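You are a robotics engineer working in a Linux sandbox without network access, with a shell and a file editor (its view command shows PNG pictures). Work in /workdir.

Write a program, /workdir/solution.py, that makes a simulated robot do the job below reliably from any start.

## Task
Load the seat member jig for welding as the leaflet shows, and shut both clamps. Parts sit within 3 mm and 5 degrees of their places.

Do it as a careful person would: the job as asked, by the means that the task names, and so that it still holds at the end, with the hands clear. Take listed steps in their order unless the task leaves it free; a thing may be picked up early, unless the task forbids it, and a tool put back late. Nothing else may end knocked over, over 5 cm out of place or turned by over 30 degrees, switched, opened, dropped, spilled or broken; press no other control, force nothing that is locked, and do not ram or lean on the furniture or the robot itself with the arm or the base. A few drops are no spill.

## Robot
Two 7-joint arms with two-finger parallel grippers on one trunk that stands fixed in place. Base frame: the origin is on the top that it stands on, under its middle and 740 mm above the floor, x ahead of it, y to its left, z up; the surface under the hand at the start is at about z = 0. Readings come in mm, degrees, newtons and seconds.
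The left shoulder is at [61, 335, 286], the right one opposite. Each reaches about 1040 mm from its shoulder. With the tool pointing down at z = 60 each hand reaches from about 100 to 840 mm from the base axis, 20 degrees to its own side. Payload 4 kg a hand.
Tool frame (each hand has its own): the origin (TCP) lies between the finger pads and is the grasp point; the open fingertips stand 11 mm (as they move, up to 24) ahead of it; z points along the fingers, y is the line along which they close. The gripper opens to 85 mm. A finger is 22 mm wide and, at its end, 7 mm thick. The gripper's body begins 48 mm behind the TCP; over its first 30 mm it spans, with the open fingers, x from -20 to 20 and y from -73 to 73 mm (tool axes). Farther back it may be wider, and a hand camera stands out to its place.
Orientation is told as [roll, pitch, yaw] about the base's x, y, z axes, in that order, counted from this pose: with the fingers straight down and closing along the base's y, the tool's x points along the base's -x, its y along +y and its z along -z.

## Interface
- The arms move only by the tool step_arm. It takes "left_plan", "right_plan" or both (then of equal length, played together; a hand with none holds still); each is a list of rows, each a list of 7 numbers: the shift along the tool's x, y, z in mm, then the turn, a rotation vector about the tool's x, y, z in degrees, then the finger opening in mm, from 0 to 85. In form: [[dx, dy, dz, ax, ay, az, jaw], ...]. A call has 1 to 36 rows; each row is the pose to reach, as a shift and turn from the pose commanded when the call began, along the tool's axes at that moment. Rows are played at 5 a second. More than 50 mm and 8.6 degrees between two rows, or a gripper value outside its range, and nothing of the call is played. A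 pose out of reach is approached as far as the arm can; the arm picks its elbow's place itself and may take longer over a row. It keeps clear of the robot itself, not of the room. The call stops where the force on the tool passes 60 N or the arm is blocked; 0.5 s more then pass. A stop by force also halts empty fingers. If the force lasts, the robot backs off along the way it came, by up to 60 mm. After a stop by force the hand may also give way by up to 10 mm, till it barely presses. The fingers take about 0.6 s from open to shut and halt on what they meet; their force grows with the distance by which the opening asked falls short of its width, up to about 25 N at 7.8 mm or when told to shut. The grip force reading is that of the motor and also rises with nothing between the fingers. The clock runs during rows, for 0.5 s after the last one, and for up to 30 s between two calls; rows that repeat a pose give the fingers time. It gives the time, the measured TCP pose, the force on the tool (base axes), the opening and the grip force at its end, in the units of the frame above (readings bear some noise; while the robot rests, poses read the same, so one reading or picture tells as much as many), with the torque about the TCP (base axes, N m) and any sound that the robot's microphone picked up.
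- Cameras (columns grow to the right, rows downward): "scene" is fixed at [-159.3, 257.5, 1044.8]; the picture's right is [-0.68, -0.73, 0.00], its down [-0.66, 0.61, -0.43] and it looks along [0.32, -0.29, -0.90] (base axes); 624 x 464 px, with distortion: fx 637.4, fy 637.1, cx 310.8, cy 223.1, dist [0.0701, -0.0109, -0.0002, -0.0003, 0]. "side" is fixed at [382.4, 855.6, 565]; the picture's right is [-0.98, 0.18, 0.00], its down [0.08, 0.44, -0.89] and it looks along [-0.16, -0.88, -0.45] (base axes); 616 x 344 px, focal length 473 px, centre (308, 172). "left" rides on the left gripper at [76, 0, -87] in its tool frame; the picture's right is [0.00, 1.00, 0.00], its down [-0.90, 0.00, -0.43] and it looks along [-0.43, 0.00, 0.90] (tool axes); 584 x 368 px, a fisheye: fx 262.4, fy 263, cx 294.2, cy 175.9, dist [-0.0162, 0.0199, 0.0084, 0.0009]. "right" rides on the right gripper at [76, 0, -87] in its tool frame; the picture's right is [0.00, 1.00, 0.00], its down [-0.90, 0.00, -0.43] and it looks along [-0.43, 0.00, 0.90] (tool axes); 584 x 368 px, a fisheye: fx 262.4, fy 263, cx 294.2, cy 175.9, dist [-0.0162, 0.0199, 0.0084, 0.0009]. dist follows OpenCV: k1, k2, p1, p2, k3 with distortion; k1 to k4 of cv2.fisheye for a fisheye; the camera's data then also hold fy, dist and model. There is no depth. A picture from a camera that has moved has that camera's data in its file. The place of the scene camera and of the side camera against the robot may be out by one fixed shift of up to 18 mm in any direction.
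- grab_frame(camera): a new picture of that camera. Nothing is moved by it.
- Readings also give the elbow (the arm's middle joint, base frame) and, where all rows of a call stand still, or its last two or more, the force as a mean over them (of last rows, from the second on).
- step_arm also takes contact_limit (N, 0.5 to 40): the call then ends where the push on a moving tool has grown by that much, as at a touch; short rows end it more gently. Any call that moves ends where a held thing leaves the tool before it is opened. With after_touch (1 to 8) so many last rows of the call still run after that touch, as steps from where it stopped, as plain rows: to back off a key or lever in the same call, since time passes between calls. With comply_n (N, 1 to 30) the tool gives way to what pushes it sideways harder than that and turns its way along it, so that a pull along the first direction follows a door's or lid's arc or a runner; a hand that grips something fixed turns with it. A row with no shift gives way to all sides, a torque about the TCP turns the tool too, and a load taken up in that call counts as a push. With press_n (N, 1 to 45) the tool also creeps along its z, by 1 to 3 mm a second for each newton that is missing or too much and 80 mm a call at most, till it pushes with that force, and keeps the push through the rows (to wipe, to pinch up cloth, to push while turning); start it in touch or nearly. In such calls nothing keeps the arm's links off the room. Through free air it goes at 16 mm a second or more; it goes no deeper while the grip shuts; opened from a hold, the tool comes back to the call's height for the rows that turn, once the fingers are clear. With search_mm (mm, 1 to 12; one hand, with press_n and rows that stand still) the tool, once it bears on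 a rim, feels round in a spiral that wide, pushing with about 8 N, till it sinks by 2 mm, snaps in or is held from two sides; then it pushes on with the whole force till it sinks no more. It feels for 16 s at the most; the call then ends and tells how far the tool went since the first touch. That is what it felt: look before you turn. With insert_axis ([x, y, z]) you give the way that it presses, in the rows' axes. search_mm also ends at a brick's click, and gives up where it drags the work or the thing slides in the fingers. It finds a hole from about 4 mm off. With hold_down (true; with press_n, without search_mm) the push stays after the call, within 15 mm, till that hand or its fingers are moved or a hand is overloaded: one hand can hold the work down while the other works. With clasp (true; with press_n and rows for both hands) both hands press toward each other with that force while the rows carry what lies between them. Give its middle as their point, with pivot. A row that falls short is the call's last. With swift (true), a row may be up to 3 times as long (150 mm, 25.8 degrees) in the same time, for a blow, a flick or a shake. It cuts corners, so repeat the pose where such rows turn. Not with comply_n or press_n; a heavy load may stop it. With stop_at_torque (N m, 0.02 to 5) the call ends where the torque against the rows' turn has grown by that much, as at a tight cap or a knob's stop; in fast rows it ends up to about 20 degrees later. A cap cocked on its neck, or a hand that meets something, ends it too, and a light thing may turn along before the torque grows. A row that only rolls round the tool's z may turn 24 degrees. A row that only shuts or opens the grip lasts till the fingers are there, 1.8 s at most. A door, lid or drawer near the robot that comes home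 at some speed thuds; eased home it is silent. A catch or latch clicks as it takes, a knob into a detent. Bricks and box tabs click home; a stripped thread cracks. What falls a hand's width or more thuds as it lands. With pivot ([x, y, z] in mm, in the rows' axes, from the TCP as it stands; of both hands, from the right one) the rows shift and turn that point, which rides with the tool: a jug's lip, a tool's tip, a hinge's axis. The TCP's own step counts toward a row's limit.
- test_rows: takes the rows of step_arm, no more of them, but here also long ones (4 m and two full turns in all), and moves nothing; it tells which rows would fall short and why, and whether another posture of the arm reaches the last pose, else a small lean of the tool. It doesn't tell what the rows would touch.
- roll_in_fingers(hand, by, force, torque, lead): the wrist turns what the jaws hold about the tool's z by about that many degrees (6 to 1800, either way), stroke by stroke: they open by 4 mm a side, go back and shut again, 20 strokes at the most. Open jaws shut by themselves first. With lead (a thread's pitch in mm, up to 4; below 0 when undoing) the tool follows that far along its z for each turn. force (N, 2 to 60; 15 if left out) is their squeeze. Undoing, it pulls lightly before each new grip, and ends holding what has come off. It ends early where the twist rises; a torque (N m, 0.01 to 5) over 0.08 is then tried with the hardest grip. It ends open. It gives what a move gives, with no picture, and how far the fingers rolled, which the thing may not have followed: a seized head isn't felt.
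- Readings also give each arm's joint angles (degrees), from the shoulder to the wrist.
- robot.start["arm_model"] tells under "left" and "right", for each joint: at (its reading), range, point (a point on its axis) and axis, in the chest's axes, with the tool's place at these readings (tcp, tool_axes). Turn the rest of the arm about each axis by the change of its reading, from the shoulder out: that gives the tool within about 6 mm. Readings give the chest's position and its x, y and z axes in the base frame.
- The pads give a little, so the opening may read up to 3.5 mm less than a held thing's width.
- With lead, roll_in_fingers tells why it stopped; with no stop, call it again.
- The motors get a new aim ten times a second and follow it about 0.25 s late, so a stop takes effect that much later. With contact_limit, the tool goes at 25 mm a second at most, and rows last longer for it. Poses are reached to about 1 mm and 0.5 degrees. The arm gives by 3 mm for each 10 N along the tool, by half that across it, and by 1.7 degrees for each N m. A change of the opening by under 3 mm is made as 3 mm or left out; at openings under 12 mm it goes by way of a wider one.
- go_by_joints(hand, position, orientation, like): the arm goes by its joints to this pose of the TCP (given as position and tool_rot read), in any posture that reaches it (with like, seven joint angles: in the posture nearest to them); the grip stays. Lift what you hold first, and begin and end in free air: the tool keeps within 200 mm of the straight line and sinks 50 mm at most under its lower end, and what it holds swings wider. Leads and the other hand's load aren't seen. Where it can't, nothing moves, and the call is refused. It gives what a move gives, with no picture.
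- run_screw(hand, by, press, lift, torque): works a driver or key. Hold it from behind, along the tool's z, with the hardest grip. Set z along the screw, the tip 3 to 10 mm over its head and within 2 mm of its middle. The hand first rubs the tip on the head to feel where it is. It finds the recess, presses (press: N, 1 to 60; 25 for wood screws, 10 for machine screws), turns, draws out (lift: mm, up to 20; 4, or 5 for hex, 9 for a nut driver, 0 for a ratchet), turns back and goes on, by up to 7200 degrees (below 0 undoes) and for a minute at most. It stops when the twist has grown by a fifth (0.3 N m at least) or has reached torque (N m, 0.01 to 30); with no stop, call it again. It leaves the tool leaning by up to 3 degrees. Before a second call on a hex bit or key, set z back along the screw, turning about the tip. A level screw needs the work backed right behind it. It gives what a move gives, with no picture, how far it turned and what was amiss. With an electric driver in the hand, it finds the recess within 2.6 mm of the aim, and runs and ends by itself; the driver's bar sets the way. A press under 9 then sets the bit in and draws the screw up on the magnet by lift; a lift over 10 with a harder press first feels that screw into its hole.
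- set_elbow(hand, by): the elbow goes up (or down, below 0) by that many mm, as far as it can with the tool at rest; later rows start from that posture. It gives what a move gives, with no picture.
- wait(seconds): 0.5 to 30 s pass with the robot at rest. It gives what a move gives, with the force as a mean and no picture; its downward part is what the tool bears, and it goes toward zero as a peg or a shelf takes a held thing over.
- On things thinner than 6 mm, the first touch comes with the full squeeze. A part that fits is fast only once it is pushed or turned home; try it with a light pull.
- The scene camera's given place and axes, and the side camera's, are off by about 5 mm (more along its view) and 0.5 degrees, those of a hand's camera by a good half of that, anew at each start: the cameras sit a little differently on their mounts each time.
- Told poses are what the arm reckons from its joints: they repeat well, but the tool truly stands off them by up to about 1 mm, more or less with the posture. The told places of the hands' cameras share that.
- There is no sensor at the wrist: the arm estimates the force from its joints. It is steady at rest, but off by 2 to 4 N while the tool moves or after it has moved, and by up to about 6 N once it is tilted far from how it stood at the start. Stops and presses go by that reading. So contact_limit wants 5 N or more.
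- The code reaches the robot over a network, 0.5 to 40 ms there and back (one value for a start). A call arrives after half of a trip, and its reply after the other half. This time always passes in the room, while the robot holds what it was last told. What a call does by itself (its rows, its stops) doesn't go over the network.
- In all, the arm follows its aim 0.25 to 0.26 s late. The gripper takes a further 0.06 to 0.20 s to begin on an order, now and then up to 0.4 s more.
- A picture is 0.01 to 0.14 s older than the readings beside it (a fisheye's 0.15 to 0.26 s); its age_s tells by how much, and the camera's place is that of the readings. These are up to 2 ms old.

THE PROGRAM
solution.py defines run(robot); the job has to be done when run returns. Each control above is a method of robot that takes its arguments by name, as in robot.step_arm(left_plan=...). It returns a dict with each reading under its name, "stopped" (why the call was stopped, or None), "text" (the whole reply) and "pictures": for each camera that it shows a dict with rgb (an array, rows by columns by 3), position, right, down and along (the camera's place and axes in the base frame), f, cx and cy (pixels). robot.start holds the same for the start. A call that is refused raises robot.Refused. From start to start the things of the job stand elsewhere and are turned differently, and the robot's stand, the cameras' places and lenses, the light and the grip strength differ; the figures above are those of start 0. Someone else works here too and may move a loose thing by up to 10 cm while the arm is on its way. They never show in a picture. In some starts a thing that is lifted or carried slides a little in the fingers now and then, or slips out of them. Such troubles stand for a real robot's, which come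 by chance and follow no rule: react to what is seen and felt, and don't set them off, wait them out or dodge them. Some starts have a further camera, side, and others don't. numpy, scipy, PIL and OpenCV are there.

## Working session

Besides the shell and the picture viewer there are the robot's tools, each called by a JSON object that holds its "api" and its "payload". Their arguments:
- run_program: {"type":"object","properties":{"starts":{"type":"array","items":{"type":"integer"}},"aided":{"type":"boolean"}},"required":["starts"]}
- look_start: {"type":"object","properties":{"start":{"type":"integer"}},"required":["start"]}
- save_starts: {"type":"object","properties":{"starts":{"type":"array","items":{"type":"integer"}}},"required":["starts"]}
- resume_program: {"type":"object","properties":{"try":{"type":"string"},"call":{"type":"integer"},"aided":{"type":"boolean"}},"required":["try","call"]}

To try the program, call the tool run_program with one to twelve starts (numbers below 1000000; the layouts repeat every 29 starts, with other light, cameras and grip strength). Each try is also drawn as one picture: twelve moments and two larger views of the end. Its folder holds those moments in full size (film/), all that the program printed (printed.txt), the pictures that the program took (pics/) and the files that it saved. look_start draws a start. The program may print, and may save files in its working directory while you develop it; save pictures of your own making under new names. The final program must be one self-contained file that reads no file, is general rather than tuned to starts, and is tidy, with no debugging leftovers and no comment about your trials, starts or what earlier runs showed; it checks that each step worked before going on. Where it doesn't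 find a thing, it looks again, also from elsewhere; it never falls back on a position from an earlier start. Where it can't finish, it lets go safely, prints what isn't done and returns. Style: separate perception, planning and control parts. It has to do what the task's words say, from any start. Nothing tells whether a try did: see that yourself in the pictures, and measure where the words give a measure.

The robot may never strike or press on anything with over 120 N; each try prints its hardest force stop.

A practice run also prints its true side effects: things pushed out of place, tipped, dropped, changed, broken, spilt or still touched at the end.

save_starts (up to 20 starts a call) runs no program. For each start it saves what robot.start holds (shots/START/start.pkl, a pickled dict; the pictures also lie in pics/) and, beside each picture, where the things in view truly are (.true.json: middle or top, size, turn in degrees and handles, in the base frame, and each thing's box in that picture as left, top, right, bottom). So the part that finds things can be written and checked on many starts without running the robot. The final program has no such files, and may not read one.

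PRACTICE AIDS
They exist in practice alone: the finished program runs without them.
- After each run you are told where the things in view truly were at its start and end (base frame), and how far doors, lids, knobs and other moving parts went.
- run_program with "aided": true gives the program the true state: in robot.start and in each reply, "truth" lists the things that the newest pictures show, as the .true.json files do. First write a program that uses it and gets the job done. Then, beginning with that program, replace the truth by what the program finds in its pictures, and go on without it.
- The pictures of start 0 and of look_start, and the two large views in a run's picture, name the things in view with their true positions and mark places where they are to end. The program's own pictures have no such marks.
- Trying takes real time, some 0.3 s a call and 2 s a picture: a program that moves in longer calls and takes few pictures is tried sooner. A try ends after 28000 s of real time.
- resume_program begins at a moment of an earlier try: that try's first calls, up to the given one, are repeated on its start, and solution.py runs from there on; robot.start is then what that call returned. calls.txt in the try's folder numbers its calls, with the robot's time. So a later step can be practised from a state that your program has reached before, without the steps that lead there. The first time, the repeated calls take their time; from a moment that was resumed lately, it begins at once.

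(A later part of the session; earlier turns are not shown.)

```bash
cd /workdir && sed -n 2120,2625p solution.py
```

```text
                return

    def use(self, hand):
        """Get the other arm out of the way, and work with this one from now on."""
        for other in set(HANDS) - self.parked - {hand}:
            self.arm = self.body.arms[other]
            self.untangle()
            if not any(map(self.go, self.arm.reach.parkings())):
                raise Setback(f"the {other} arm can't get out of the way")
            self.parked.add(other)
        self.parked.discard(hand)
        self.arm = self.body.arms[hand]
        self.untangle()
        return self.arm

    def nearest_hand(self, point):
        return min(HANDS, key=lambda hand: np.linalg.norm((self.body.arms[hand].reach.shoulder - point)[:2]))

    # ----- looking

    def look(self):
        self.arm.settle()
        return self.body.view(self.arm.hand)

    def look_at(self, point, distance, facing=None, avoid=()):
        """Bring the hand's camera to where it sees a point; None if it can't get there."""
        tools = viewpoints(self.arm.reach, self.scene.space(), point, distance, self.arm.stance, facing, avoid)
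        for tool in itertools.islice(tools, 12):
            if self.go(tool):
                self.arm.raise_elbow()
                return self.look()
        return None

    def look_round(self, point, distance, count, views=(), facing=None):
        """These views, and so many more of a point from other sides."""
        views = list(views)
        wanted = len(views) + count
        for hand in sorted(HANDS, key=lambda hand: hand != self.arm.hand):
            while len(views) < wanted:
                self.use(hand)
                self.calibrate()
                view = self.look_at(point, distance, facing, [view.eye for view in views])
                if view is None:
                    break
                views.append(view)
        return views

    def calibrate(self):
        """Show the jig to the hand's camera from three sides, to learn how the camera sits."""
        arm = self.arm
        if arm.hand in self.calibrated:
            return []
        self.calibrated.add(arm.hand)
        tools = calibration_ring(arm.reach, self.scene.jig, arm.stance)
        views = [self.look() for tool in tools if self.go(tool)]
        self.scene.refine_jig(views, (8, 5, 4, 3, 2, 2))
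        return views

    def find_jig(self):
        """Spot the jig, from other places too, and measure it from above; returns the hands' views if it did."""
        views = [self.body.view(camera) for camera in ("scene", *HANDS)]
        for arm in self.body.arms.values():
            if arm.aim[2, 3] < SAFE_HEIGHT:
                arm.line_to(shifted(arm.aim, (SAFE_HEIGHT - arm.aim[2, 3]) * UP))
        for hand, azimuth in itertools.product(HANDS, (0, -35, 35, 0)):
            rough = spot_jig(views)
            if rough is not None:
                self.use(self.nearest_hand(rough[:3, 3]))
                view = self.look_at(rough[:3, 3], 410, heading(rough[:3, 1]), [view.eye for view in views[3:]])
                if view is not None:
                    views.append(view)
                    if self.scene.find_jig(view):
                        return [view for view in views if view.camera in HANDS]
            if self.go(self.use(hand).reach.lookout(azimuth)):
                views += [self.look(), self.body.view("scene")]
        return []

    def survey(self, views=()):
        """These views and more of the table all round the jig; they also show where the room is free."""
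        views = list(views)
        points = [transform(self.scene.jig, (*place, 0)) for place in SURVEY]
        for hand in HANDS:
            mine = [point for point in points if self.nearest_hand(point) == hand]
            if mine:
                self.use(hand)
                found = list(filter(None, (self.look_at(point, 410, heading(self.scene.jig[:3, 1])) for point in mine)))
                if hand not in self.calibrated:
                    self.scene.refine_jig(found, (8, 6, 4, 3, 2, 2))
                for view in found:
                    self.scene.room.carve(view)
                views += found + self.calibrate()
        for view in views:
            self.scene.room.carve(view)
        return views

    def sightings(self, kind):
        """Look round the last trouble, at the whole table and along the jig; gives each time the views and finds."""
        scene, spots = self.scene, [transform(self.scene.jig, (x, -20, 0)) for x in (-50, 50, -150, 150)]
        if self.trouble_spot is not None:
            spot = self.trouble_spot * (1, 1, 0)
            views = self.look_round(spot, 300, 2)
            yield views, scene.on_table(views, kind, spot, 220)
            views = self.look_round(spot + 25 * UP, 210, 3, views)
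            yield views, find_fallen(views, kind, spot, 65 + 0.6 * kind.shape.radius, scene.known())
        views = self.survey()
        yield views, scene.on_table(views, kind, scene.table_middle, TABLE_SPREAD)
        for spot in spots:
            views = self.look_round(spot + 25 * UP, 220, 4)
            yield views, find_fallen(views, kind, spot, 65 + 0.6 * kind.shape.radius, scene.known())

    def search(self, kind, least):
        """Find the lacking parts of a kind; a find counts once closer looks give it more than the least score."""
        scene = self.scene
        for seat in scene.open_seats(kind) if scene.lacking(kind) > 0 else ():
            middle = transform(scene.jig @ seat.place, kind.shape.middle)
            if self.trouble_spot is not None and np.linalg.norm((self.trouble_spot - middle)[:2]) < 30:
                scene.note_seat(seat, self.look_round(middle, 140 + kind.shape.radius / 2, 3))
        if scene.lacking(kind) <= 0:
            return
        for views, finds in self.sightings(kind):
            for find in finds:
                if scene.lacking(kind) > 0 and scene.is_new(find):
                    earlier = best_views(views, find.middle, scene.known(), 2)
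                    closer = self.look_round(find.middle, 180 + kind.shape.radius / 2, 3, earlier)[len(earlier):]
                    scene.confirm_find(find, earlier, closer, least)
            if scene.lacking(kind) <= 0:
                return

    # ----- moving parts

    def approach(self, part, goals, entry, skews):
        """Bring a hand over a part, ready to take it to one of the goals; returns its transfer, or None."""
        space, plans = self.scene.space(part), []
        self.arm.settle()
        for arm in self.body.arms.values() if goals else ():
            options = transfers(arm.reach, space, part, goals, entry, arm.wound, skews)
            first = next(options, None)
            if first:
                extra = 2 * (arm.hand in self.parked) + 4 * (arm.hand not in self.calibrated)
                plans.append((first[0] + extra, arm.hand, itertools.chain([first], options)))
        for _, hand, options in sorted(plans):
            arm = self.use(hand)
            self.calibrate()
            tried, barred = [], list(self.failed_picks)
            fresh = (transfer for _, transfer in options if not any(map(transfer.resembles, tried))
                     and not any(is_alike(transfer.pick, pick) for pick in barred))
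            for transfer in itertools.islice(fresh, 12):
                tried.append(transfer)
                hover, above = arm.reach.stance(transfer.hover), arm.reach.stance(transfer.above)
                pick, lifted = (np.r_[tool[:3, 3], hover[3:]] for tool in (transfer.pick, transfer.lifted))
                coming = next(routes(arm.reach, self.scene.space(), arm.stance, hover, transfer.gap), None)
                if coming is None or not arm.would_reach(np.vstack([coming, pick])):
                    barred.append(transfer.pick)
                    continue
                carrying = next(routes(arm.reach, space, lifted, above, transfer.load.width, transfer.load), None)
                place = np.r_[transfer.place[:3, 3], above[3:]]
                if carrying is not None and arm.would_reach(np.vstack([coming, pick, carrying, place])):
                    arm.opening = transfer.gap
                    self.failed_picks.append(transfer.pick)
                    if arm.travel(coming):
                        return transfer
        return None

    def claim(self, part):
        """From above a part that is about to be moved, check that it is still there; returns by how much it is off."""
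        frame = confirm_part(self.look(), part, self.scene.known(part))
        self.scene.loose.remove(part)
        self.trouble_spot = part.middle
        if frame is None:
            raise Setback(f"the {part.kind.name} is no longer where it was")
        return frame @ inverse(part.frame)

    def take(self, part, transfer):
        """From above a part, grip it and lift it."""
        arm, load, change, known = self.arm, transfer.load, self.claim(part), self.scene.known()
        arm.line_to(change @ transfer.hover, 10)
        gripped = not arm.line_to(change @ transfer.pick, 5, contact_limit=10)
        if gripped:
            arm.set_jaws(0)
            is_square = arm.spans(load.width, load.width)
            frame = fit_gripped(self.look(), part.kind, change @ transfer.pick @ load.held, known,
                                is_square and not transfer.skew)
            gripped = frame is not None and arm.spans(load.width, load.width + 20 * (transfer.skew != 0))
        if not gripped:
            arm.set_jaws(transfer.gap)
            arm.line_to(change @ transfer.hover, 10)
            raise Setback(f"the fingers didn't get hold of the {part.kind.name}")
        arm.load = replace(load, held=inverse(arm.tool) @ frame, width=load.width if is_square else arm.width)
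        if arm.line_to(shifted(arm.aim, 5 * UP), 4) or arm.line_to(change @ transfer.lifted, 12):
            raise Setback(f"lifting the {part.kind.name} was stopped")
        self.failed_picks.pop()

    def check_load(self):
        """See how the part sits in the fingers now; returns its pose."""
        arm, load = self.arm, self.arm.load
        held = fit_held(self.look(), load.kind, load.held, self.scene.known())
        if not arm.is_holding:
            raise Setback(f"the {load.kind.name} has left the fingers")
        arm.load = replace(load, held=held)
        return arm.tool @ held

    def lower(self, goal, entry):
        """Lower the held part on to its goal, easing it past a rim that it meets; tells whether it is there."""
        arm = self.arm
        over_goal = lambda height: shifted(goal, height * UP) @ inverse(arm.load.held)
        height = lambda: (arm.tool @ arm.load.held - goal)[2, 3]
        if not arm.line_to(over_goal(entry + 5), 5, contact_limit=TOUCH):
            arm.line_to(over_goal(-1.5), 3, contact_limit=TOUCH)
        if not entry:
            return height() < LET_FALL + 3
        if height() > 3 and not is_on_pins(self.check_load(), goal):
            arm.rub(goal)
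            arm.line_to(shifted(arm.aim, -(height() + 1.5) * UP), 3, contact_limit=TOUCH)
        return is_on_pins(self.check_load(), goal)

    def deliver(self, goal, entry):
        """Carry the held part to a goal, which it enters from entry mm above, and let go."""
        arm, kind = self.arm, self.arm.load.kind
        height, release = entry + arm.load.margin + 2, goal if entry else shifted(goal, LET_FALL * UP)
        if not self.go(shifted(goal, height * UP) @ inverse(arm.load.held)):
            raise Setback(f"there is no way for the {kind.name}")
        for _ in range(3):
            self.check_load()
            if placing_clearance(self.scene.space(), arm.load, release, entry) < -3:
                raise Setback(f"the {kind.name} has shifted too far in the fingers")
            if self.lower(goal, entry):
                arm.set_jaws(release_opening(arm.load))
                arm.load, self.trouble_spot = None, goal[:3, 3]
                arm.line_to(withdrawn(arm.aim, entry), 10)
                return
            arm.line_to(shifted(arm.aim, (height - (arm.tool @ arm.load.held - goal)[2, 3]) * UP), 8)
        raise Setback(f"the {kind.name} doesn't go down to its place")

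    def set_down(self):
        """Put the held part on a free patch of the table; just above it, where the fingers would touch first."""
        arm, space = self.arm, self.scene.space()
        frame, load = self.check_load(), arm.load
        spots = free_spots(space, [arm.reach], self.scene.jig, load.kind, frame[:3, 3])[:8]
        for lie, gap, spot in itertools.product(load.kind.lies, (3.0, LET_FALL), spots):
            goals = [shifted(goal, gap * UP) for goal in parking_goals(load.kind, lie, spot)]
            for goal in placings(arm.reach, space, load, goals, 0, arm.wound)[:2]:
                if self.go(shifted(goal, (load.margin + 2) * UP) @ inverse(load.held)):
                    return self.deliver(shifted(goal, -gap * UP), 0)
        height = 2 * load.kind.shape.radius + 60
        for spot, yaw in itertools.product(spots, (0, 90, -90, 180)):
            if self.go(tool_pose(spot + height * UP, (0, 0, arm.stance[5] + yaw))):
                return self.put_down_here()
        raise Setback(f"there is no room to put the {load.kind.name} down")

    def put_down_here(self):
        """Lower the held part till something touches, and let go."""
        arm = self.arm
        arm.line_to(shifted(arm.aim, -arm.aim[2, 3] * UP), 5, contact_limit=8)
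        arm.set_jaws(release_opening(arm.load) + 10)
        arm.load, self.trouble_spot = None, arm.aim[:3, 3]
        arm.line_to(shifted(arm.aim, 80 * UP), 10)

    def move(self, part, goals, entry, skews=SQUARE):
        """Take a part to one of the goals; tells whether a hand could."""
        transfer = self.approach(part, goals, entry, skews)
        if transfer is not None:
            self.take(part, transfer)
            self.deliver(transfer.goal, entry)
        return transfer is not None

    def rearrange(self, part):
        """Move a part to where it lies better for its way to the jig; tells whether that could be done."""
        scene, reaches = self.scene, [arm.reach for arm in self.body.arms.values()]
        options = halts(reaches, scene.space(part), part, scene.open_seats(part.kind)[0], scene.jig)
        return any(self.move(part, goals, 0, ASKEW) for goals in options)

    def turn_over(self, part):
        """Pass a part that lies on its back from hand to hand, and on to its seat; tells whether it was taken."""
        if part.frame[2, 2] > -0.5:
            return False
        for hand in set(HANDS) - self.calibrated:
            self.use(hand)
            self.calibrate()
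        aloft = shifted(part.frame, self.scene.jig[:3, 3] - part.middle + 200 * UP)
        transfer = self.approach(part, [aloft], 0, SQUARE)
        if transfer is not None:
            self.take(part, transfer)
            self.hand_over()
            arm, seat = self.arm, self.scene.open_seats(part.kind)[0]
            goals = part.kind.twins(self.scene.jig @ seat.place)
            goals = placings(arm.reach, self.scene.space(), arm.load, goals, seat.entry, arm.wound)
            if goals:
                self.deliver(goals[0], seat.entry)
            else:
                self.set_down()
        return transfer is not None

    def lean_in(self, tool):
        """Bring the hand from its own side to a pose between the arms; tells whether it got there."""
        arm, path = self.arm, way_in(self.arm.reach, tool)
        if not self.go(tools_along(path)[0]) or not arm.would_reach(path):
            return False
        if arm.follow(path[:2], 25) or arm.line_to(tool, 5, contact_limit=10):
            arm.lean_out()
            return False
        return True

    def hand_over(self):
        """Have the other hand take the held part from its far side; the first one lets go once it is gripped."""
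        giver, taker, kind = self.arm, self.other, self.arm.load.kind
        if not any(map(self.lean_in, meetings(giver.reach, taker.reach, giver.load))):
            raise Setback(f"the hands can't meet to turn the {kind.name} over")
        frame, self.arm = self.check_load(), taker
        self.parked.clear()
        for _, load, tool in takeovers(taker.reach, free_holds(giver.load), frame)[:6]:
            taker.opening = load.width + FINGER_SLACK
            if self.lean_in(tool):
                taker.set_jaws(0)
                if taker.spans(load.width, load.width):
                    giver.set_jaws(giver.load.width + FINGER_SLACK)
                    giver.load, taker.load = None, load
                    giver.lean_out()
                    taker.lean_out()
                    self.use(taker.hand)
                    return
                taker.set_jaws(load.width + FINGER_SLACK)
                taker.lean_out()
        giver.lean_out()
        raise Setback(f"the other hand didn't get hold of the {kind.name}")

    def nudge(self, part, plan, act, opening):
        """Move a part without gripping it, by one of the ways that a plan gives; tells whether a hand could."""
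        for hand in sorted(HANDS, key=lambda hand: hand != self.nearest_hand(part.middle)):
            options = plan(self.body.arms[hand].reach, self.scene.space(part), part)
            fresh = (tools for tools in options if not any(is_alike(tools[0], pick) for pick in self.failed_picks))
            for tools in itertools.islice(fresh, 6):
                arm = self.use(hand)
                self.calibrate()
                arm.set_jaws(opening)
                self.failed_picks.append(tools[0])
                if self.go(shifted(tools[0], HOVER * UP)):
                    tools = self.claim(part) @ tools
                    arm.line_to(shifted(tools[0], HOVER * UP), 10)
                    act(arm, tools)
                    arm.line_to(shifted(arm.aim, HOVER * UP), 10)
                    return True
        return False

    def shove(self, part):
        return self.nudge(part, shoves, Arm.shove, 0)

    def drag(self, part):
        return self.nudge(part, partial(drags, self.scene.jig), Arm.drag, HOOK_GAP)

    def look_again(self, part):
        """Learn more of the room round a part that no hand can get at, and have it found anew."""
        for view in self.look_round(part.middle, 300, 3):
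            self.scene.room.carve(view)
        self.scene.loose.remove(part)
        self.trouble_spot = part.middle

    def recover(self):
        """After a setback: put down what is still held, and get the hand clear."""
        arm = self.arm if self.other.load is None else self.use(self.other.hand)
        if arm.is_holding:
            self.set_down()
        elif arm.load is not None:
            self.trouble_spot = transform(arm.tool @ arm.load.held, arm.load.kind.shape.middle)
            arm.load = None
            self.rise(40)

    # ----- the leaflet's steps

    def take_stock(self):
        """Find the jig and the parts round it; tells whether the jig was found."""
        views = self.find_jig()
        if views:
            self.scene.find_laid_out(self.survey(views))
        return bool(views)

    def load(self, seat):
        """Bring a part to its seat, or else nearer to it; tells whether it is seen to sit there."""
        scene = self.scene
        self.recover()
        for kind in KINDS:
            self.search(kind, CERTAIN if kind is NUT else LIKELY)
        self.search(seat.kind, LIKELY)
        if seat in scene.seated:
            return True
        parts = scene.next_parts(seat.kind)
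        if not parts:
            raise Impasse(f"{seat.name} is nowhere to be seen")
        if any(self.move(part, seat.kind.twins(scene.jig @ seat.place), seat.entry) for part in parts):
            return scene.note_seat(seat, [self.look()])
        remedies = ((self.rearrange, parts), (self.turn_over, parts), (self.rearrange, scene.neighbours(parts)),
                    (self.drag, parts), (self.shove, parts))
        if not any(remedy(part) for remedy, chosen in remedies for part in chosen):
            self.look_again(parts[0])
        return False

    def square_up(self, seat):
        """Turn a part on its pin till it stands square, by shutting the fingers on it and turning them."""
        transfer = self.approach(self.scene.seated[seat], [self.scene.jig @ seat.place], seat.entry, SQUARE)
        if transfer is not None:
            arm = self.arm
            if not arm.line_to(transfer.pick, 5, contact_limit=10):
                arm.set_jaws(0)
                if arm.spans(transfer.load.width, transfer.load.width):
                    arm.line_to(transfer.place, 3)
                arm.set_jaws(max(release_opening(transfer.load), arm.width + 4))
            arm.line_to(withdrawn(arm.aim, seat.entry), 10)

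    def inspect(self):
        """Look at the seated nuts from two sides and square up any that has turned; tells whether they were seen."""
        scene = self.scene
        nuts = transform(scene.jig, ((PIN_X[1] + PIN_X[2]) / 2, 0, CHANNEL_FLOOR))
        for tries_left in (2, 1, 0):
            views = self.look_round(nuts, 170, 2, facing=heading(scene.jig[:3, 1]))
            for seat in [seat for seat in scene.seated if seat.kind is NUT]:
                scene.note_seat(seat, views)
            if not (scene.turned_nuts and tries_left):
                return bool(views)
            for seat in scene.turned_nuts:
                self.square_up(seat)

    def swing(self, clamp):
        """Grip a clamp's handle and swing it till it clicks shut."""
        start, plans = self.scene.clamps[clamp], []
        for arm in self.body.arms.values():
            options = strokes(arm.reach, self.scene.space(clamp), self.scene.mount(clamp), start)
            first = next(options, None)
            if first:
                plans.append((first[0] + 2 * (arm.hand in self.parked), arm.hand, itertools.chain([first], options)))
        for _, hand, options in sorted(plans):
            arm = self.use(hand)
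            self.calibrate()
            arm.opening = HANDLE_GAP
            for _, stroke in itertools.islice(options, 6):
                if self.go(stroke.hover(start)) and arm.would_reach(stroke.path(arm.reach, start, 0)):
                    return self.pull(clamp, stroke)
        raise Setback(f"no hand reaches the {clamp} clamp")

    def pull(self, clamp, stroke):
        arm, angle = self.arm, stroke.start
        if not arm.line_to(stroke.tool(angle), 5, contact_limit=10):
            arm.set_jaws(0)
            for goal in (goal for goal in (35, 25, 18, 12, 6, 0, -5) if goal < stroke.start):
                stopped = arm.follow(stroke.path(arm.reach, angle, goal), 5, contact_limit=40)
                angle = goal
                if stopped not in (None, FELL_SHORT) or self.body.heard("click"):
                    break
            arm.set_jaws(HANDLE_GAP)
        self.scene.clamps[clamp] = max(angle, LEVER_SHUT)
        arm.line_to(backed_off(arm.aim, HOVER), 10)

    def check_clamp(self, clamp):
        """Look at a clamp's lever; tells whether it is shut."""
        mount = self.scene.mount(clamp)
        views = self.look_round(mount[:3, 3] + 20 * UP, 220, 1, facing=heading(mount[:3, 1]))
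        if views:
            self.scene.clamps[clamp] = lever_angle(views, mount, self.scene.known(clamp))
        return bool(views) and self.scene.clamps[clamp] < LEVER_SHUT

    def shut(self, clamp):
        """Swing a clamp's handle; tells whether the clamp is seen to be shut."""
        self.swing(clamp)
        return self.check_clamp(clamp)

    def do(self):
        insist("finding the jig", 2, self.take_stock)
        for seat in SEATS:
            insist(f"loading {seat.name}", 16, self.load, seat)
            if self.scene.turned_nuts or seat is SEATS[-1]:
                insist("checking the nuts", 3, self.inspect)
        for clamp in CLAMP_SIDES:
            insist(f"shutting the {clamp} clamp", 4, self.shut, clamp)

    def let_go(self):
        """Leave nothing in the hand: a part that finds no better place is lowered where it is."""
        for step in (self.recover, self.put_down_here):
            try:
                if self.arm.is_holding or self.other.is_holding:
                    step()
            except Exception as trouble:
                print(trouble)

    def undone(self):
        return ([f"loading {seat.name}" for seat in SEATS if seat not in self.scene.seated]
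                + [f"squaring {seat.name}" for seat in self.scene.turned_nuts]
                + [f"shutting the {clamp} clamp" for clamp, angle in self.scene.clamps.items() if angle >= LEVER_SHUT])


def insist(what, tries, step, *arguments):
    """Repeat a step, after a setback too, till it tells that it has worked."""
    for _ in range(tries):
        try:
            if step(*arguments):
                return
        except Setback as setback:
            print(setback)
    raise Impasse(f"{what} didn't work out")


def run(robot):
    job = Job(robot)
    try:
        job.do()
    except Exception as trouble:
        print(trouble)
        job.let_go()
    print("Not done: " + ", ".join(job.undone()) if job.undone() else "The jig is loaded and both clamps are shut.")
```

{"api": "run_program", "payload": {"starts": [335,336,337,338,339,340,341,342,343,344,345,346]}}

```text
start 335: the program ran to its end; ended at 494 s after 294 calls; force stops 0; side effects: none; picture: runs/039_start335/film.png
truly, at the start (base frame, mm): pressed channel middle [138.0, 41.0, 8.0], turned -80.0 degrees; dark angle bracket middle [325.0, 274.0, 21.0], turned -24.0 degrees; gold bridge bracket middle [59.0, -185.0, 13.0], turned -34.0 degrees; large weld nut middle [149.0, 298.0, 5.0], turned -65.0 degrees; large weld nut middle [196.0, 249.0, 5.0], turned 38.0 degrees; leaflet middle [490.0, 99.0, 133.0], turned -89.0 degrees; leaflet middle [464.0, 640.0, 133.0], turned -90.0 degrees; red hold-down clamp middle [285.0, 210.0, 74.0], turned to 95.0 degrees (shut 0.0, open 95.0); yellow hold-down clamp middle [285.0, -209.0, 75.0], turned to 95.0 degrees (shut 0.0, open 95.0); red scrap tray middle [205.0, 490.0, 14.0], turned -90.0 degrees
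truly, at the end (base frame, mm): pressed channel middle [285.0, 0.0, 44.0], turned -90.0 degrees; dark angle bracket middle [285.0, 98.0, 60.0], turned -90.0 degrees; gold bridge bracket middle [285.0, -72.0, 51.0], turned -90.0 degrees; large weld nut middle [285.0, 36.0, 43.0], turned 90.0 degrees; large weld nut middle [285.0, -2.0, 43.0], turned -1.0 degrees; yellow hold-down clamp middle [285.0, -160.0, 102.0], turned to -0.0 degrees (shut 0.0, open 95.0); red hold-down clamp middle [285.0, 161.0, 103.0], turned to -0.0 degrees (shut 0.0, open 95.0); leaflet middle [490.0, 99.0, 133.0], turned -89.0 degrees
truly, parts that move: red hold-down clamp turns from 0 (shut) to 95 (open) degrees: 95 at the start, -0 to 95 on the way, -0 at the end; yellow hold-down clamp turns from 0 (shut) to 95 (open) degrees: 95 at the start, -0 to 95 on the way, -0 at the end
the fingers didn't get hold of the angle bracket
The jig is loaded and both clamps are shut.

start 336: the program ran to its end; ended at 376 s after 252 calls; force stops 0; side effects: none; picture: runs/039_start336/film.png
truly, at the start (base frame, mm): pressed channel middle [620.0, 317.0, 8.0], turned 28.0 degrees; dark angle bracket middle [444.0, 217.0, 21.0], turned -49.0 degrees; gold bridge bracket middle [697.0, 601.0, 13.0], turned -20.0 degrees; large weld nut middle [547.0, 148.0, 5.0], turned -26.0 degrees; large weld nut middle [300.0, 40.0, 5.0], turned 16.0 degrees; yellow hold-down clamp middle [583.0, 561.0, 75.0], turned to 95.0 degrees (shut 0.0, open 95.0); leaflet middle [331.0, 599.0, 133.0], turned 47.0 degrees; red hold-down clamp middle [287.0, 265.0, 74.0], turned to 95.0 degrees (shut 0.0, open 95.0); copper crown middle [194.0, -110.0, 11.0], turned 45.0 degrees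; red scrap tray middle [145.0, 11.0, 14.0], turned 45.0 degrees
truly, at the end (base frame, mm): pressed channel middle [435.0, 414.0, 44.0], turned 45.0 degrees; dark angle bracket middle [366.0, 344.0, 60.0], turned 44.0 degrees; gold bridge bracket middle [486.0, 464.0, 51.0], turned 45.0 degrees; large weld nut middle [437.0, 415.0, 43.0], turned 44.0 degrees; large weld nut middle [410.0, 388.0, 43.0], turned 45.0 degrees; yellow hold-down clamp middle [548.0, 526.0, 102.0], turned to -0.0 degrees (shut 0.0, open 95.0); leaflet middle [331.0, 599.0, 133.0], turned 47.0 degrees; red hold-down clamp middle [321.0, 300.0, 103.0], turned to -0.0 degrees (shut 0.0, open 95.0)
truly, parts that move: yellow hold-down clamp turns from 0 (shut) to 95 (open) degrees: 95 at the start, -0 to 95 on the way, -0 at the end; red hold-down clamp turns from 0 (shut) to 95 (open) degrees: 95 at the start, -0 to 95 on the way, -0 at the end
The jig is loaded and both clamps are shut.

start 337: the program ran to its end; ended at 474 s after 307 calls; force stops 0; side effects: none; picture: runs/039_start337/film.png
truly, at the start (base frame, mm): pressed channel middle [516.0, 299.0, 8.0], turned 43.0 degrees; dark angle bracket middle [399.0, 21.0, 21.0], turned -19.0 degrees; gold bridge bracket middle [767.0, 419.0, 13.0], turned 53.0 degrees; large weld nut middle [244.0, 100.0, 5.0], turned 136.0 degrees; large weld nut middle [273.0, 155.0, 5.0], turned 144.0 degrees; leaflet middle [347.0, 611.0, 133.0], turned 49.0 degrees; yellow hold-down clamp middle [583.0, 561.0, 75.0], turned to 95.0 degrees (shut 0.0, open 95.0); red hold-down clamp middle [287.0, 265.0, 74.0], turned to 95.0 degrees (shut 0.0, open 95.0); copper crown middle [194.0, -110.0, 11.0], turned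 45.0 degrees; red scrap tray middle [145.0, 11.0, 14.0], turned 45.0 degrees; burnt pin middle [100.0, -196.0, 35.0], turned 45.0 degrees
truly, at the end (base frame, mm): pressed channel middle [435.0, 413.0, 44.0], turned 45.0 degrees; dark angle bracket middle [366.0, 345.0, 60.0], turned 45.0 degrees; gold bridge bracket middle [486.0, 464.0, 51.0], turned 45.0 degrees; large weld nut middle [436.0, 415.0, 43.0], turned 135.0 degrees; large weld nut middle [410.0, 388.0, 43.0], turned 135.0 degrees; yellow hold-down clamp middle [548.0, 526.0, 102.0], turned to -0.0 degrees (shut 0.0, open 95.0); leaflet middle [347.0, 611.0, 133.0], turned 49.0 degrees; red hold-down clamp middle [321.0, 300.0, 103.0], turned to -0.0 degrees (shut 0.0, open 95.0)
truly, parts that move: yellow hold-down clamp turns from 0 (shut) to 95 (open) degrees: 95 at the start, -0 to 95 on the way, -0 at the end; red hold-down clamp turns from 0 (shut) to 95 (open) degrees: 95 at the start, -0 to 95 on the way, -0 at the end
the channel is no longer where it was
The jig is loaded and both clamps are shut.

start 338: the program ran to its end; ended at 455 s after 268 calls; force stops 0; side effects: none; picture: runs/039_start338/film.png
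truly, at the start (base frame, mm): pressed channel middle [120.0, -47.0, 8.0], turned -95.0 degrees; dark angle bracket middle [332.0, 280.0, 21.0], turned 35.0 degrees; gold bridge bracket middle [191.0, -300.0, 13.0], turned 152.0 degrees; large weld nut middle [39.0, 205.0, 5.0], turned 21.0 degrees; large weld nut middle [45.0, 162.0, 5.0], turned 51.0 degrees; leaflet middle [481.0, -66.0, 133.0], turned -85.0 degrees; yellow hold-down clamp middle [285.0, -209.0, 75.0], turned to 95.0 degrees (shut 0.0, open 95.0); leaflet middle [464.0, 640.0, 133.0], turned -90.0 degrees; red hold-down clamp middle [285.0, 210.0, 74.0], turned to 95.0 degrees (shut 0.0, open 95.0); finished hat section middle [850.0, 200.0, 62.0], turned -90.0 degrees
truly, at the end (base frame, mm): pressed channel middle [285.0, 0.0, 44.0], turned -90.0 degrees; dark angle bracket middle [286.0, 98.0, 60.0], turned -90.0 degrees; gold bridge bracket middle [286.0, -72.0, 51.0], turned 89.0 degrees; large weld nut middle [285.0, 36.0, 43.0], turned 0.0 degrees; large weld nut middle [285.0, -2.0, 43.0], turned 0.0 degrees; yellow hold-down clamp middle [285.0, -160.0, 102.0], turned to -0.0 degrees (shut 0.0, open 95.0); leaflet middle [481.0, -66.0, 133.0], turned -85.0 degrees; red hold-down clamp middle [285.0, 161.0, 103.0], turned to 0.3 degrees (shut 0.0, open 95.0)
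truly, parts that move: yellow hold-down clamp turns from 0 (shut) to 95 (open) degrees: 95 at the start, -0 to 95 on the way, -0 at the end; red hold-down clamp turns from 0 (shut) to 95 (open) degrees: 95 at the start, 0.3 to 95 on the way, 0.3 at the end
The jig is loaded and both clamps are shut.

start 339: the program ran to its end; ended at 369 s after 248 calls; force stops 0; side effects: none; picture: runs/039_start339/film.png
truly, at the start (base frame, mm): pressed channel middle [543.0, 273.0, 8.0], turned 14.0 degrees; dark angle bracket middle [417.0, 111.0, 21.0], turned -49.0 degrees; gold bridge bracket middle [645.0, 508.0, 13.0], turned -88.0 degrees; large weld nut middle [184.0, 212.0, 5.0], turned -66.0 degrees; large weld nut middle [280.0, 96.0, 5.0], turned -44.0 degrees; red hold-down clamp middle [287.0, 265.0, 74.0], turned to 95.0 degrees (shut 0.0, open 95.0); leaflet middle [369.0, 642.0, 133.0], turned 43.0 degrees; yellow hold-down clamp middle [583.0, 561.0, 75.0], turned to 95.0 degrees (shut 0.0, open 95.0); red scrap tray middle [145.0, 11.0, 14.0], turned 45.0 degrees; copper crown middle [194.0, -110.0, 11.0], turned 45.0 degrees
truly, at the end (base frame, mm): pressed channel middle [435.0, 414.0, 44.0], turned 45.0 degrees; dark angle bracket middle [366.0, 345.0, 60.0], turned 45.0 degrees; gold bridge bracket middle [486.0, 465.0, 51.0], turned -135.0 degrees; large weld nut middle [410.0, 388.0, 43.0], turned -46.0 degrees; large weld nut middle [437.0, 415.0, 43.0], turned -45.0 degrees; yellow hold-down clamp middle [548.0, 526.0, 102.0], turned to -0.0 degrees (shut 0.0, open 95.0); leaflet middle [369.0, 642.0, 133.0], turned 43.0 degrees; red hold-down clamp middle [321.0, 300.0, 103.0], turned to -0.0 degrees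 (shut 0.0, open 95.0)
truly, parts that move: red hold-down clamp turns from 0 (shut) to 95 (open) degrees: 95 at the start, -0 to 95 on the way, -0 at the end; yellow hold-down clamp turns from 0 (shut) to 95 (open) degrees: 95 at the start, -0 to 95 on the way, -0 at the end
The jig is loaded and both clamps are shut.

start 340: the program ran to its end; ended at 650 s after 362 calls; force stops 0; side effects: none; picture: runs/039_start340/film.png
truly, at the start (base frame, mm): pressed channel middle [79.0, -223.0, 8.0], turned 179.0 degrees; dark angle bracket middle [72.0, 96.0, 21.0], turned 91.0 degrees; gold bridge bracket middle [143.0, -52.0, 13.0], turned 58.0 degrees; large weld nut middle [253.0, 139.0, 5.0], turned 43.0 degrees; large weld nut middle [180.0, 225.0, 5.0], turned -160.0 degrees; leaflet middle [479.0, -200.0, 133.0], turned -95.0 degrees; yellow hold-down clamp middle [285.0, -309.0, 75.0], turned to 95.0 degrees (shut 0.0, open 95.0); leaflet middle [464.0, 540.0, 133.0], turned -90.0 degrees; red hold-down clamp middle [285.0, 110.0, 74.0], turned to 95.0 degrees (shut 0.0, open 95.0); red scrap tray middle [205.0, 390.0, 14.0], turned -90.0 degrees
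truly, at the end (base frame, mm): pressed channel middle [285.0, -100.0, 44.0], turned -90.0 degrees; dark angle bracket middle [285.0, -1.0, 60.0], turned -90.0 degrees; gold bridge bracket middle [286.0, -172.0, 51.0], turned -90.0 degrees; large weld nut middle [285.0, -64.0, 43.0], turned 0.0 degrees; large weld nut middle [284.0, -102.0, 43.0], turned -180.0 degrees; yellow hold-down clamp middle [285.0, -260.0, 102.0], turned to 0.0 degrees (shut 0.0, open 95.0); leaflet middle [479.0, -200.0, 133.0], turned -95.0 degrees; red hold-down clamp middle [285.0, 61.0, 103.0], turned to 0.3 degrees (shut 0.0, open 95.0); white pin middle [91.0, 616.0, 35.0], turned -90.0 degrees; blue pin middle [91.0, 664.0, 35.0], turned -90.0 degrees; thin green pin middle [91.0, 712.0, 35.0], turned -90.0 degrees; leaflet middle [464.0, 540.0, 133.0], turned -90.0 degrees; copper crown middle [85.0, 440.0, 11.0], turned -90.0 degrees; red scrap tray middle [205.0, 390.0, 14.0], turned -90.0 degrees
truly, parts that move: yellow hold-down clamp turns from 0 (shut) to 95 (open) degrees: 95 at the start, -0 to 95 on the way, 0 at the end; red hold-down clamp turns from 0 (shut) to 95 (open) degrees: 95 at the start, 0.3 to 95 on the way, 0.3 at the end
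the weld nut has shifted too far in the fingers
The jig is loaded and both clamps are shut.

start 341: the program ran to its end; ended at 368 s after 240 calls; force stops 0; side effects: none; picture: runs/039_start341/film.png
truly, at the start (base frame, mm): pressed channel middle [648.0, 317.0, 8.0], turned 117.0 degrees; dark angle bracket middle [526.0, 121.0, 21.0], turned -134.0 degrees; gold bridge bracket middle [672.0, 579.0, 13.0], turned 174.0 degrees; large weld nut middle [245.0, 59.0, 5.0], turned 72.0 degrees; large weld nut middle [480.0, 226.0, 5.0], turned -88.0 degrees; leaflet middle [300.0, 562.0, 133.0], turned 50.0 degrees; yellow hold-down clamp middle [583.0, 561.0, 75.0], turned to 95.0 degrees (shut 0.0, open 95.0); red hold-down clamp middle [287.0, 265.0, 74.0], turned to 95.0 degrees (shut 0.0, open 95.0); copper crown middle [194.0, -110.0, 11.0], turned 45.0 degrees; red scrap tray middle [145.0, 11.0, 14.0], turned 45.0 degrees; burnt pin middle [100.0, -196.0, 35.0], turned 45.0 degrees
truly, at the end (base frame, mm): pressed channel middle [435.0, 414.0, 44.0], turned 45.0 degrees; dark angle bracket middle [366.0, 345.0, 60.0], turned 45.0 degrees; gold bridge bracket middle [486.0, 465.0, 51.0], turned -135.0 degrees; large weld nut middle [410.0, 388.0, 43.0], turned 45.0 degrees; large weld nut middle [437.0, 415.0, 43.0], turned -45.0 degrees; yellow hold-down clamp middle [548.0, 526.0, 102.0], turned to -0.0 degrees (shut 0.0, open 95.0); leaflet middle [300.0, 562.0, 133.0], turned 50.0 degrees; red hold-down clamp middle [321.0, 300.0, 103.0], turned to -0.0 degrees (shut 0.0, open 95.0)
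truly, parts that move: yellow hold-down clamp turns from 0 (shut) to 95 (open) degrees: 95 at the start, -0 to 95 on the way, -0 at the end; red hold-down clamp turns from 0 (shut) to 95 (open) degrees: 95 at the start, -0 to 95 on the way, -0 at the end
The jig is loaded and both clamps are shut.

start 342: the program ran to its end; ended at 382 s after 245 calls; force stops 0; side effects: none; picture: runs/039_start342/film.png
truly, at the start (base frame, mm): pressed channel middle [573.0, 288.0, 8.0], turned -103.0 degrees; dark angle bracket middle [283.0, 137.0, 21.0], turned -51.0 degrees; gold bridge bracket middle [742.0, 473.0, 13.0], turned -12.0 degrees; large weld nut middle [418.0, 210.0, 5.0], turned -98.0 degrees; large weld nut middle [365.0, 53.0, 5.0], turned -67.0 degrees; leaflet middle [373.0, 636.0, 133.0], turned 48.0 degrees; yellow hold-down clamp middle [583.0, 561.0, 75.0], turned to 95.0 degrees (shut 0.0, open 95.0); red hold-down clamp middle [287.0, 265.0, 74.0], turned to 95.0 degrees (shut 0.0, open 95.0); copper crown middle [194.0, -110.0, 11.0], turned 45.0 degrees; red scrap tray middle [145.0, 11.0, 14.0], turned 45.0 degrees
truly, at the end (base frame, mm): pressed channel middle [435.0, 414.0, 44.0], turned 45.0 degrees; dark angle bracket middle [366.0, 345.0, 60.0], turned 45.0 degrees; gold bridge bracket middle [486.0, 464.0, 51.0], turned 45.0 degrees; large weld nut middle [436.0, 415.0, 43.0], turned -45.0 degrees; large weld nut middle [410.0, 388.0, 43.0], turned -46.0 degrees; yellow hold-down clamp middle [548.0, 526.0, 102.0], turned to 0.2 degrees (shut 0.0, open 95.0); leaflet middle [373.0, 636.0, 133.0], turned 48.0 degrees; red hold-down clamp middle [321.0, 300.0, 103.0], turned to 0.0 degrees (shut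 0.0, open 95.0)
truly, parts that move: yellow hold-down clamp turns from 0 (shut) to 95 (open) degrees: 95 at the start, 0.2 to 95 on the way, 0.2 at the end; red hold-down clamp turns from 0 (shut) to 95 (open) degrees: 95 at the start, -0 to 95 on the way, 0 at the end
The jig is loaded and both clamps are shut.

start 343: the program ran to its end; ended at 583 s after 351 calls; force stops 0; side effects: none; picture: runs/039_start343/film.png
truly, at the start (base frame, mm): pressed channel middle [158.0, -102.0, 8.0], turned -93.0 degrees; dark angle bracket middle [76.0, 99.0, 21.0], turned 158.0 degrees; gold bridge bracket middle [192.0, -393.0, 13.0], turned -114.0 degrees; large weld nut middle [336.0, 190.0, 5.0], turned -123.0 degrees; large weld nut middle [197.0, 264.0, 5.0], turned -104.0 degrees; leaflet middle [492.0, -81.0, 133.0], turned -95.0 degrees; red hold-down clamp middle [285.0, 110.0, 74.0], turned to 95.0 degrees (shut 0.0, open 95.0); yellow hold-down clamp middle [285.0, -309.0, 75.0], turned to 95.0 degrees (shut 0.0, open 95.0); red scrap tray middle [205.0, 390.0, 14.0], turned -90.0 degrees
truly, at the end (base frame, mm): pressed channel middle [285.0, -100.0, 44.0], turned -90.0 degrees; dark angle bracket middle [285.0, -2.0, 60.0], turned -90.0 degrees; gold bridge bracket middle [285.0, -173.0, 51.0], turned 90.0 degrees; large weld nut middle [285.0, -64.0, 43.0], turned -180.0 degrees; large weld nut middle [285.0, -102.0, 43.0], turned -90.0 degrees; yellow hold-down clamp middle [285.0, -260.0, 102.0], turned to 0.1 degrees (shut 0.0, open 95.0); leaflet middle [492.0, -81.0, 133.0], turned -95.0 degrees; red hold-down clamp middle [285.0, 61.0, 103.0], turned to -0.0 degrees (shut 0.0, open 95.0); white pin middle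 [91.0, 616.0, 35.0], turned -90.0 degrees; blue pin middle [91.0, 664.0, 35.0], turned -90.0 degrees; burnt pin middle [91.0, 568.0, 35.0], turned -90.0 degrees; thin green pin middle [91.0, 712.0, 35.0], turned -90.0 degrees; leaflet middle [464.0, 540.0, 133.0], turned -90.0 degrees; copper crown middle [85.0, 440.0, 11.0], turned -90.0 degrees; red scrap tray middle [205.0, 390.0, 14.0], turned -90.0 degrees
truly, parts that move: red hold-down clamp turns from 0 (shut) to 95 (open) degrees: 95 at the start, -0 to 95 on the way, -0 at the end; yellow hold-down clamp turns from 0 (shut) to 95 (open) degrees: 95 at the start, 0.1 to 95 on the way, 0.1 at the end
the fingers didn't get hold of the weld nut
the right hand was stopped on its way: stopped in row 2 (right hand): the held thing left the tool; the commanded pose is now the measured one
The jig is loaded and both clamps are shut.

start 344: the program ran to its end; ended at 625 s after 379 calls; force stops 0; side effects: none; picture: runs/039_start344/film.png
truly, at the start (base frame, mm): pressed channel middle [554.0, 205.0, 8.0], turned 87.0 degrees; dark angle bracket middle [309.0, 173.0, 21.0], turned 175.0 degrees; gold bridge bracket middle [662.0, 599.0, 13.0], turned 118.0 degrees; large weld nut middle [433.0, 88.0, 5.0], turned -9.0 degrees; large weld nut middle [191.0, 244.0, 5.0], turned -117.0 degrees; leaflet middle [332.0, 607.0, 133.0], turned 41.0 degrees; red hold-down clamp middle [287.0, 265.0, 74.0], turned to 95.0 degrees (shut 0.0, open 95.0); yellow hold-down clamp middle [583.0, 561.0, 75.0], turned to 95.0 degrees (shut 0.0, open 95.0); red scrap tray middle [145.0, 11.0, 14.0], turned 45.0 degrees; copper crown middle [194.0, -110.0, 11.0], turned 45.0 degrees
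truly, at the end (base frame, mm): pressed channel middle [435.0, 413.0, 44.0], turned 45.0 degrees; dark angle bracket middle [365.0, 345.0, 60.0], turned 44.0 degrees; gold bridge bracket middle [486.0, 464.0, 51.0], turned 45.0 degrees; large weld nut middle [436.0, 415.0, 43.0], turned 45.0 degrees; large weld nut middle [409.0, 388.0, 43.0], turned -136.0 degrees; yellow hold-down clamp middle [548.0, 526.0, 102.0], turned to 0.2 degrees (shut 0.0, open 95.0); leaflet middle [332.0, 607.0, 133.0], turned 41.0 degrees; red hold-down clamp middle [321.0, 300.0, 103.0], turned to 0.2 degrees (shut 0.0, open 95.0)
truly, parts that move: red hold-down clamp turns from 0 (shut) to 95 (open) degrees: 95 at the start, 0.2 to 95 on the way, 0.2 at the end; yellow hold-down clamp turns from 0 (shut) to 95 (open) degrees: 95 at the start, 0.2 to 95 on the way, 0.2 at the end
the left hand was stopped on its way: stopped in row 3 (left hand): the held thing left the tool; the commanded pose is now the measured one
the fingers didn't get hold of the weld nut
lifting the weld nut was stopped
The jig is loaded and both clamps are shut.

start 345: the program ran to its end; ended at 439 s after 274 calls; force stops 0; side effects: none; picture: runs/039_start345/film.png
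truly, at the start (base frame, mm): pressed channel middle [603.0, 388.0, 8.0], turned 59.0 degrees; dark angle bracket middle [330.0, 90.0, 21.0], turned 64.0 degrees; gold bridge bracket middle [712.0, 537.0, 13.0], turned -52.0 degrees; large weld nut middle [500.0, 139.0, 5.0], turned 147.0 degrees; large weld nut middle [472.0, 228.0, 5.0], turned 123.0 degrees; yellow hold-down clamp middle [583.0, 561.0, 75.0], turned to 95.0 degrees (shut 0.0, open 95.0); leaflet middle [319.0, 614.0, 133.0], turned 44.0 degrees; red hold-down clamp middle [287.0, 265.0, 74.0], turned to 95.0 degrees (shut 0.0, open 95.0); copper crown middle [194.0, -110.0, 11.0], turned 45.0 degrees; red scrap tray middle [145.0, 11.0, 14.0], turned 45.0 degrees; burnt pin middle [100.0, -196.0, 35.0], turned 45.0 degrees
truly, at the end (base frame, mm): pressed channel middle [435.0, 413.0, 44.0], turned 45.0 degrees; dark angle bracket middle [366.0, 345.0, 60.0], turned 45.0 degrees; gold bridge bracket middle [486.0, 465.0, 51.0], turned -135.0 degrees; large weld nut middle [409.0, 388.0, 43.0], turned -135.0 degrees; large weld nut middle [436.0, 416.0, 43.0], turned 135.0 degrees; yellow hold-down clamp middle [548.0, 526.0, 102.0], turned to -0.0 degrees (shut 0.0, open 95.0); leaflet middle [319.0, 614.0, 133.0], turned 44.0 degrees; red hold-down clamp middle [321.0, 300.0, 103.0], turned to -0.0 degrees (shut 0.0, open 95.0)
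truly, parts that move: yellow hold-down clamp turns from 0 (shut) to 95 (open) degrees: 95 at the start, -0 to 95 on the way, -0 at the end; red hold-down clamp turns from 0 (shut) to 95 (open) degrees: 95 at the start, -0 to 95 on the way, -0 at the end
lifting the channel was stopped
The jig is loaded and both clamps are shut.

start 346: the program ran to its end; ended at 448 s after 284 calls; force stops 1, the hardest at 66 N; side effects: none; picture: runs/039_start346/film.png
truly, at the start (base frame, mm): pressed channel middle [535.0, 200.0, 8.0], turned -172.0 degrees; dark angle bracket middle [687.0, 335.0, 21.0], turned 163.0 degrees; gold bridge bracket middle [700.0, 519.0, 13.0], turned 41.0 degrees; large weld nut middle [312.0, 130.0, 5.0], turned 157.0 degrees; large weld nut middle [277.0, 185.0, 5.0], turned 12.0 degrees; leaflet middle [349.0, 614.0, 133.0], turned 43.0 degrees; yellow hold-down clamp middle [583.0, 561.0, 75.0], turned to 95.0 degrees (shut 0.0, open 95.0); red hold-down clamp middle [287.0, 265.0, 74.0], turned to 95.0 degrees (shut 0.0, open 95.0); copper crown middle [194.0, -110.0, 11.0], turned 45.0 degrees; red scrap tray middle [145.0, 11.0, 14.0], turned 45.0 degrees
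truly, at the end (base frame, mm): pressed channel middle [435.0, 413.0, 44.0], turned 45.0 degrees; dark angle bracket middle [365.0, 344.0, 60.0], turned 45.0 degrees; gold bridge bracket middle [486.0, 464.0, 51.0], turned 45.0 degrees; large weld nut middle [410.0, 388.0, 43.0], turned 135.0 degrees; large weld nut middle [437.0, 415.0, 43.0], turned 45.0 degrees; yellow hold-down clamp middle [548.0, 526.0, 102.0], turned to -0.0 degrees (shut 0.0, open 95.0); leaflet middle [349.0, 614.0, 133.0], turned 43.0 degrees; red hold-down clamp middle [321.0, 300.0, 103.0], turned to -0.0 degrees (shut 0.0, open 95.0)
truly, parts that move: yellow hold-down clamp turns from 0 (shut) to 95 (open) degrees: 95 at the start, -0 to 95 on the way, -0 at the end; red hold-down clamp turns from 0 (shut) to 95 (open) degrees: 95 at the start, -0 to 95 on the way, -0 at the end
the bridge bracket is no longer where it was
the bridge bracket has left the fingers
the left hand was stopped on its way: stopped in row 5 (left hand): the force on the tool passed its limit at 66 N (the readings are from after the stop); the commanded pose is now the measured one
the left hand was stopped on its way: stopped in row 3 (left hand): the held thing left the tool; the commanded pose is now the measured one
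The jig is loaded and both clamps are shut.
```

```bash
cd /workdir; ls runs/039_start346 runs/039_start346/film; ls runs/039_start346/pics | tail -50 | tr '\n' ' '; sed -n '150,260p' runs/039_start346/calls.txt | cut -c1-200
```

```text
runs/039_start346:
calls.txt
film
film.png
pics
printed.txt
solution.py

runs/039_start346/film:
00_0s.png
01_23s.png
02_40s.png
03_66s.png
04_90s.png
05_123s.png
06_147s.png
07_185s.png
08_231s.png
09_310s.png
10_368s.png
11_448s.png
163_left.json 163_left.png 170_left.json 170_left.png 175_left.json 175_left.png 177_left.json 177_left.png 181_left.json 181_left.png 188_left.json 188_left.png 192_left.json 192_left.png 196_left.json 196_left.png 201_left.json 201_left.png 208_left.json 208_left.png 213_left.json 213_left.png 220_left.json 220_left.png 225_left.json 225_left.png 233_left.json 233_left.png 237_left.json 237_left.png 246_left.json 246_left.png 252_left.json 252_left.png 257_left.json 257_left.png 261_left.json 261_left.png 267_left.json 267_left.png 276_right.json 276_right.png 280_right.json 280_right.png 284_right.json 284_right.png 301_right.json 301_right.png 323_left.json 323_left.png 150 223.2 s step_arm
151 225.5 s step_arm
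152 226.5 s wait
153 226.5 s grab_frame
154 227.6 s wait
155 227.8 s test_rows
156 228.0 s test_rows
157 231.1 s step_arm
158 232.1 s wait
159 232.1 s grab_frame
160 232.3 s test_rows
161 234.0 s step_arm
162 235.0 s wait
163 235.0 s grab_frame
164 235.1 s test_rows
165 240.7 s step_arm
166 241.7 s wait
167 241.7 s grab_frame
168 252.2 s test_rows
169 255.7 s step_arm
170 256.7 s wait
171 256.7 s grab_frame
172 256.9 s test_rows
173 262.2 s step_arm
174 263.7 s step_arm
175 268.2 s step_arm
176 269.2 s wait
177 269.2 s grab_frame
178 269.4 s test_rows
179 271.7 s step_arm
180 275.2 s step_arm
181 276.2 s wait
182 276.2 s grab_frame
183 292.3 s wait
184 293.1 s test_rows
185 293.3 s test_rows
186 294.6 s step_arm
187 295.6 s wait
188 295.6 s grab_frame
189 296.4 s step_arm
190 299.7 s step_arm
191 301.6 s step_arm
192 302.6 s wait
193 302.6 s grab_frame
194 304.3 s step_arm
195 306.4 s step_arm
196 306.6 s test_rows
197 309.5 s step_arm
198 312.3 s step_arm
199 313.3 s wait
200 313.3 s grab_frame
201 315.2 s step_arm
202 317.1 s step_arm
203 318.2 s wait
204 318.2 s grab_frame
205 319.0 s test_rows
206 320.4 s step_arm
207 320.4 s test_rows
208 321.7 s step_arm
209 321.8 s test_rows
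210 322.5 s step_arm
211 324.4 s set_elbow
212 325.4 s wait
213 325.4 s grab_frame
214 325.6 s test_rows
215 331.1 s step_arm
216 332.6 s set_elbow
217 333.6 s wait
218 333.6 s grab_frame
219 333.8 s test_rows
220 335.3 s step_arm
221 338.6 s step_arm
222 339.6 s wait
223 339.6 s grab_frame
224 339.9 s test_rows
225 342.4 s step_arm
226 343.5 s wait
227 343.5 s grab_frame
228 343.6 s test_rows
229 348.9 s step_arm
230 350.4 s step_arm
231 351.4 s wait
232 351.4 s grab_frame
233 353.3 s test_rows
234 355.6 s step_arm
235 360.1 s step_arm
236 360.2 s test_rows
237 365.0 s step_arm
238 367.5 s step_arm
239 368.5 s wait
240 368.5 s grab_frame
241 368.6 s test_rows
242 372.9 s step_arm
243 373.9 s wait
244 374.0 s grab_frame
245 374.0 s test_rows
246 378.4 s step_arm
247 379.4 s wait
248 379.4 s grab_frame
249 380.2 s test_rows
250 385.1 s step_arm
251 385.1 s test_rows
252 388.5 s step_arm
253 389.8 s step_arm
254 394.1 s step_arm
255 395.8 s step_arm
256 397.4 s step_arm
257 398.9 s step_arm
258 400.4 s step_arm
259 402.1 s step_arm
260 404.5 s step_arm
```

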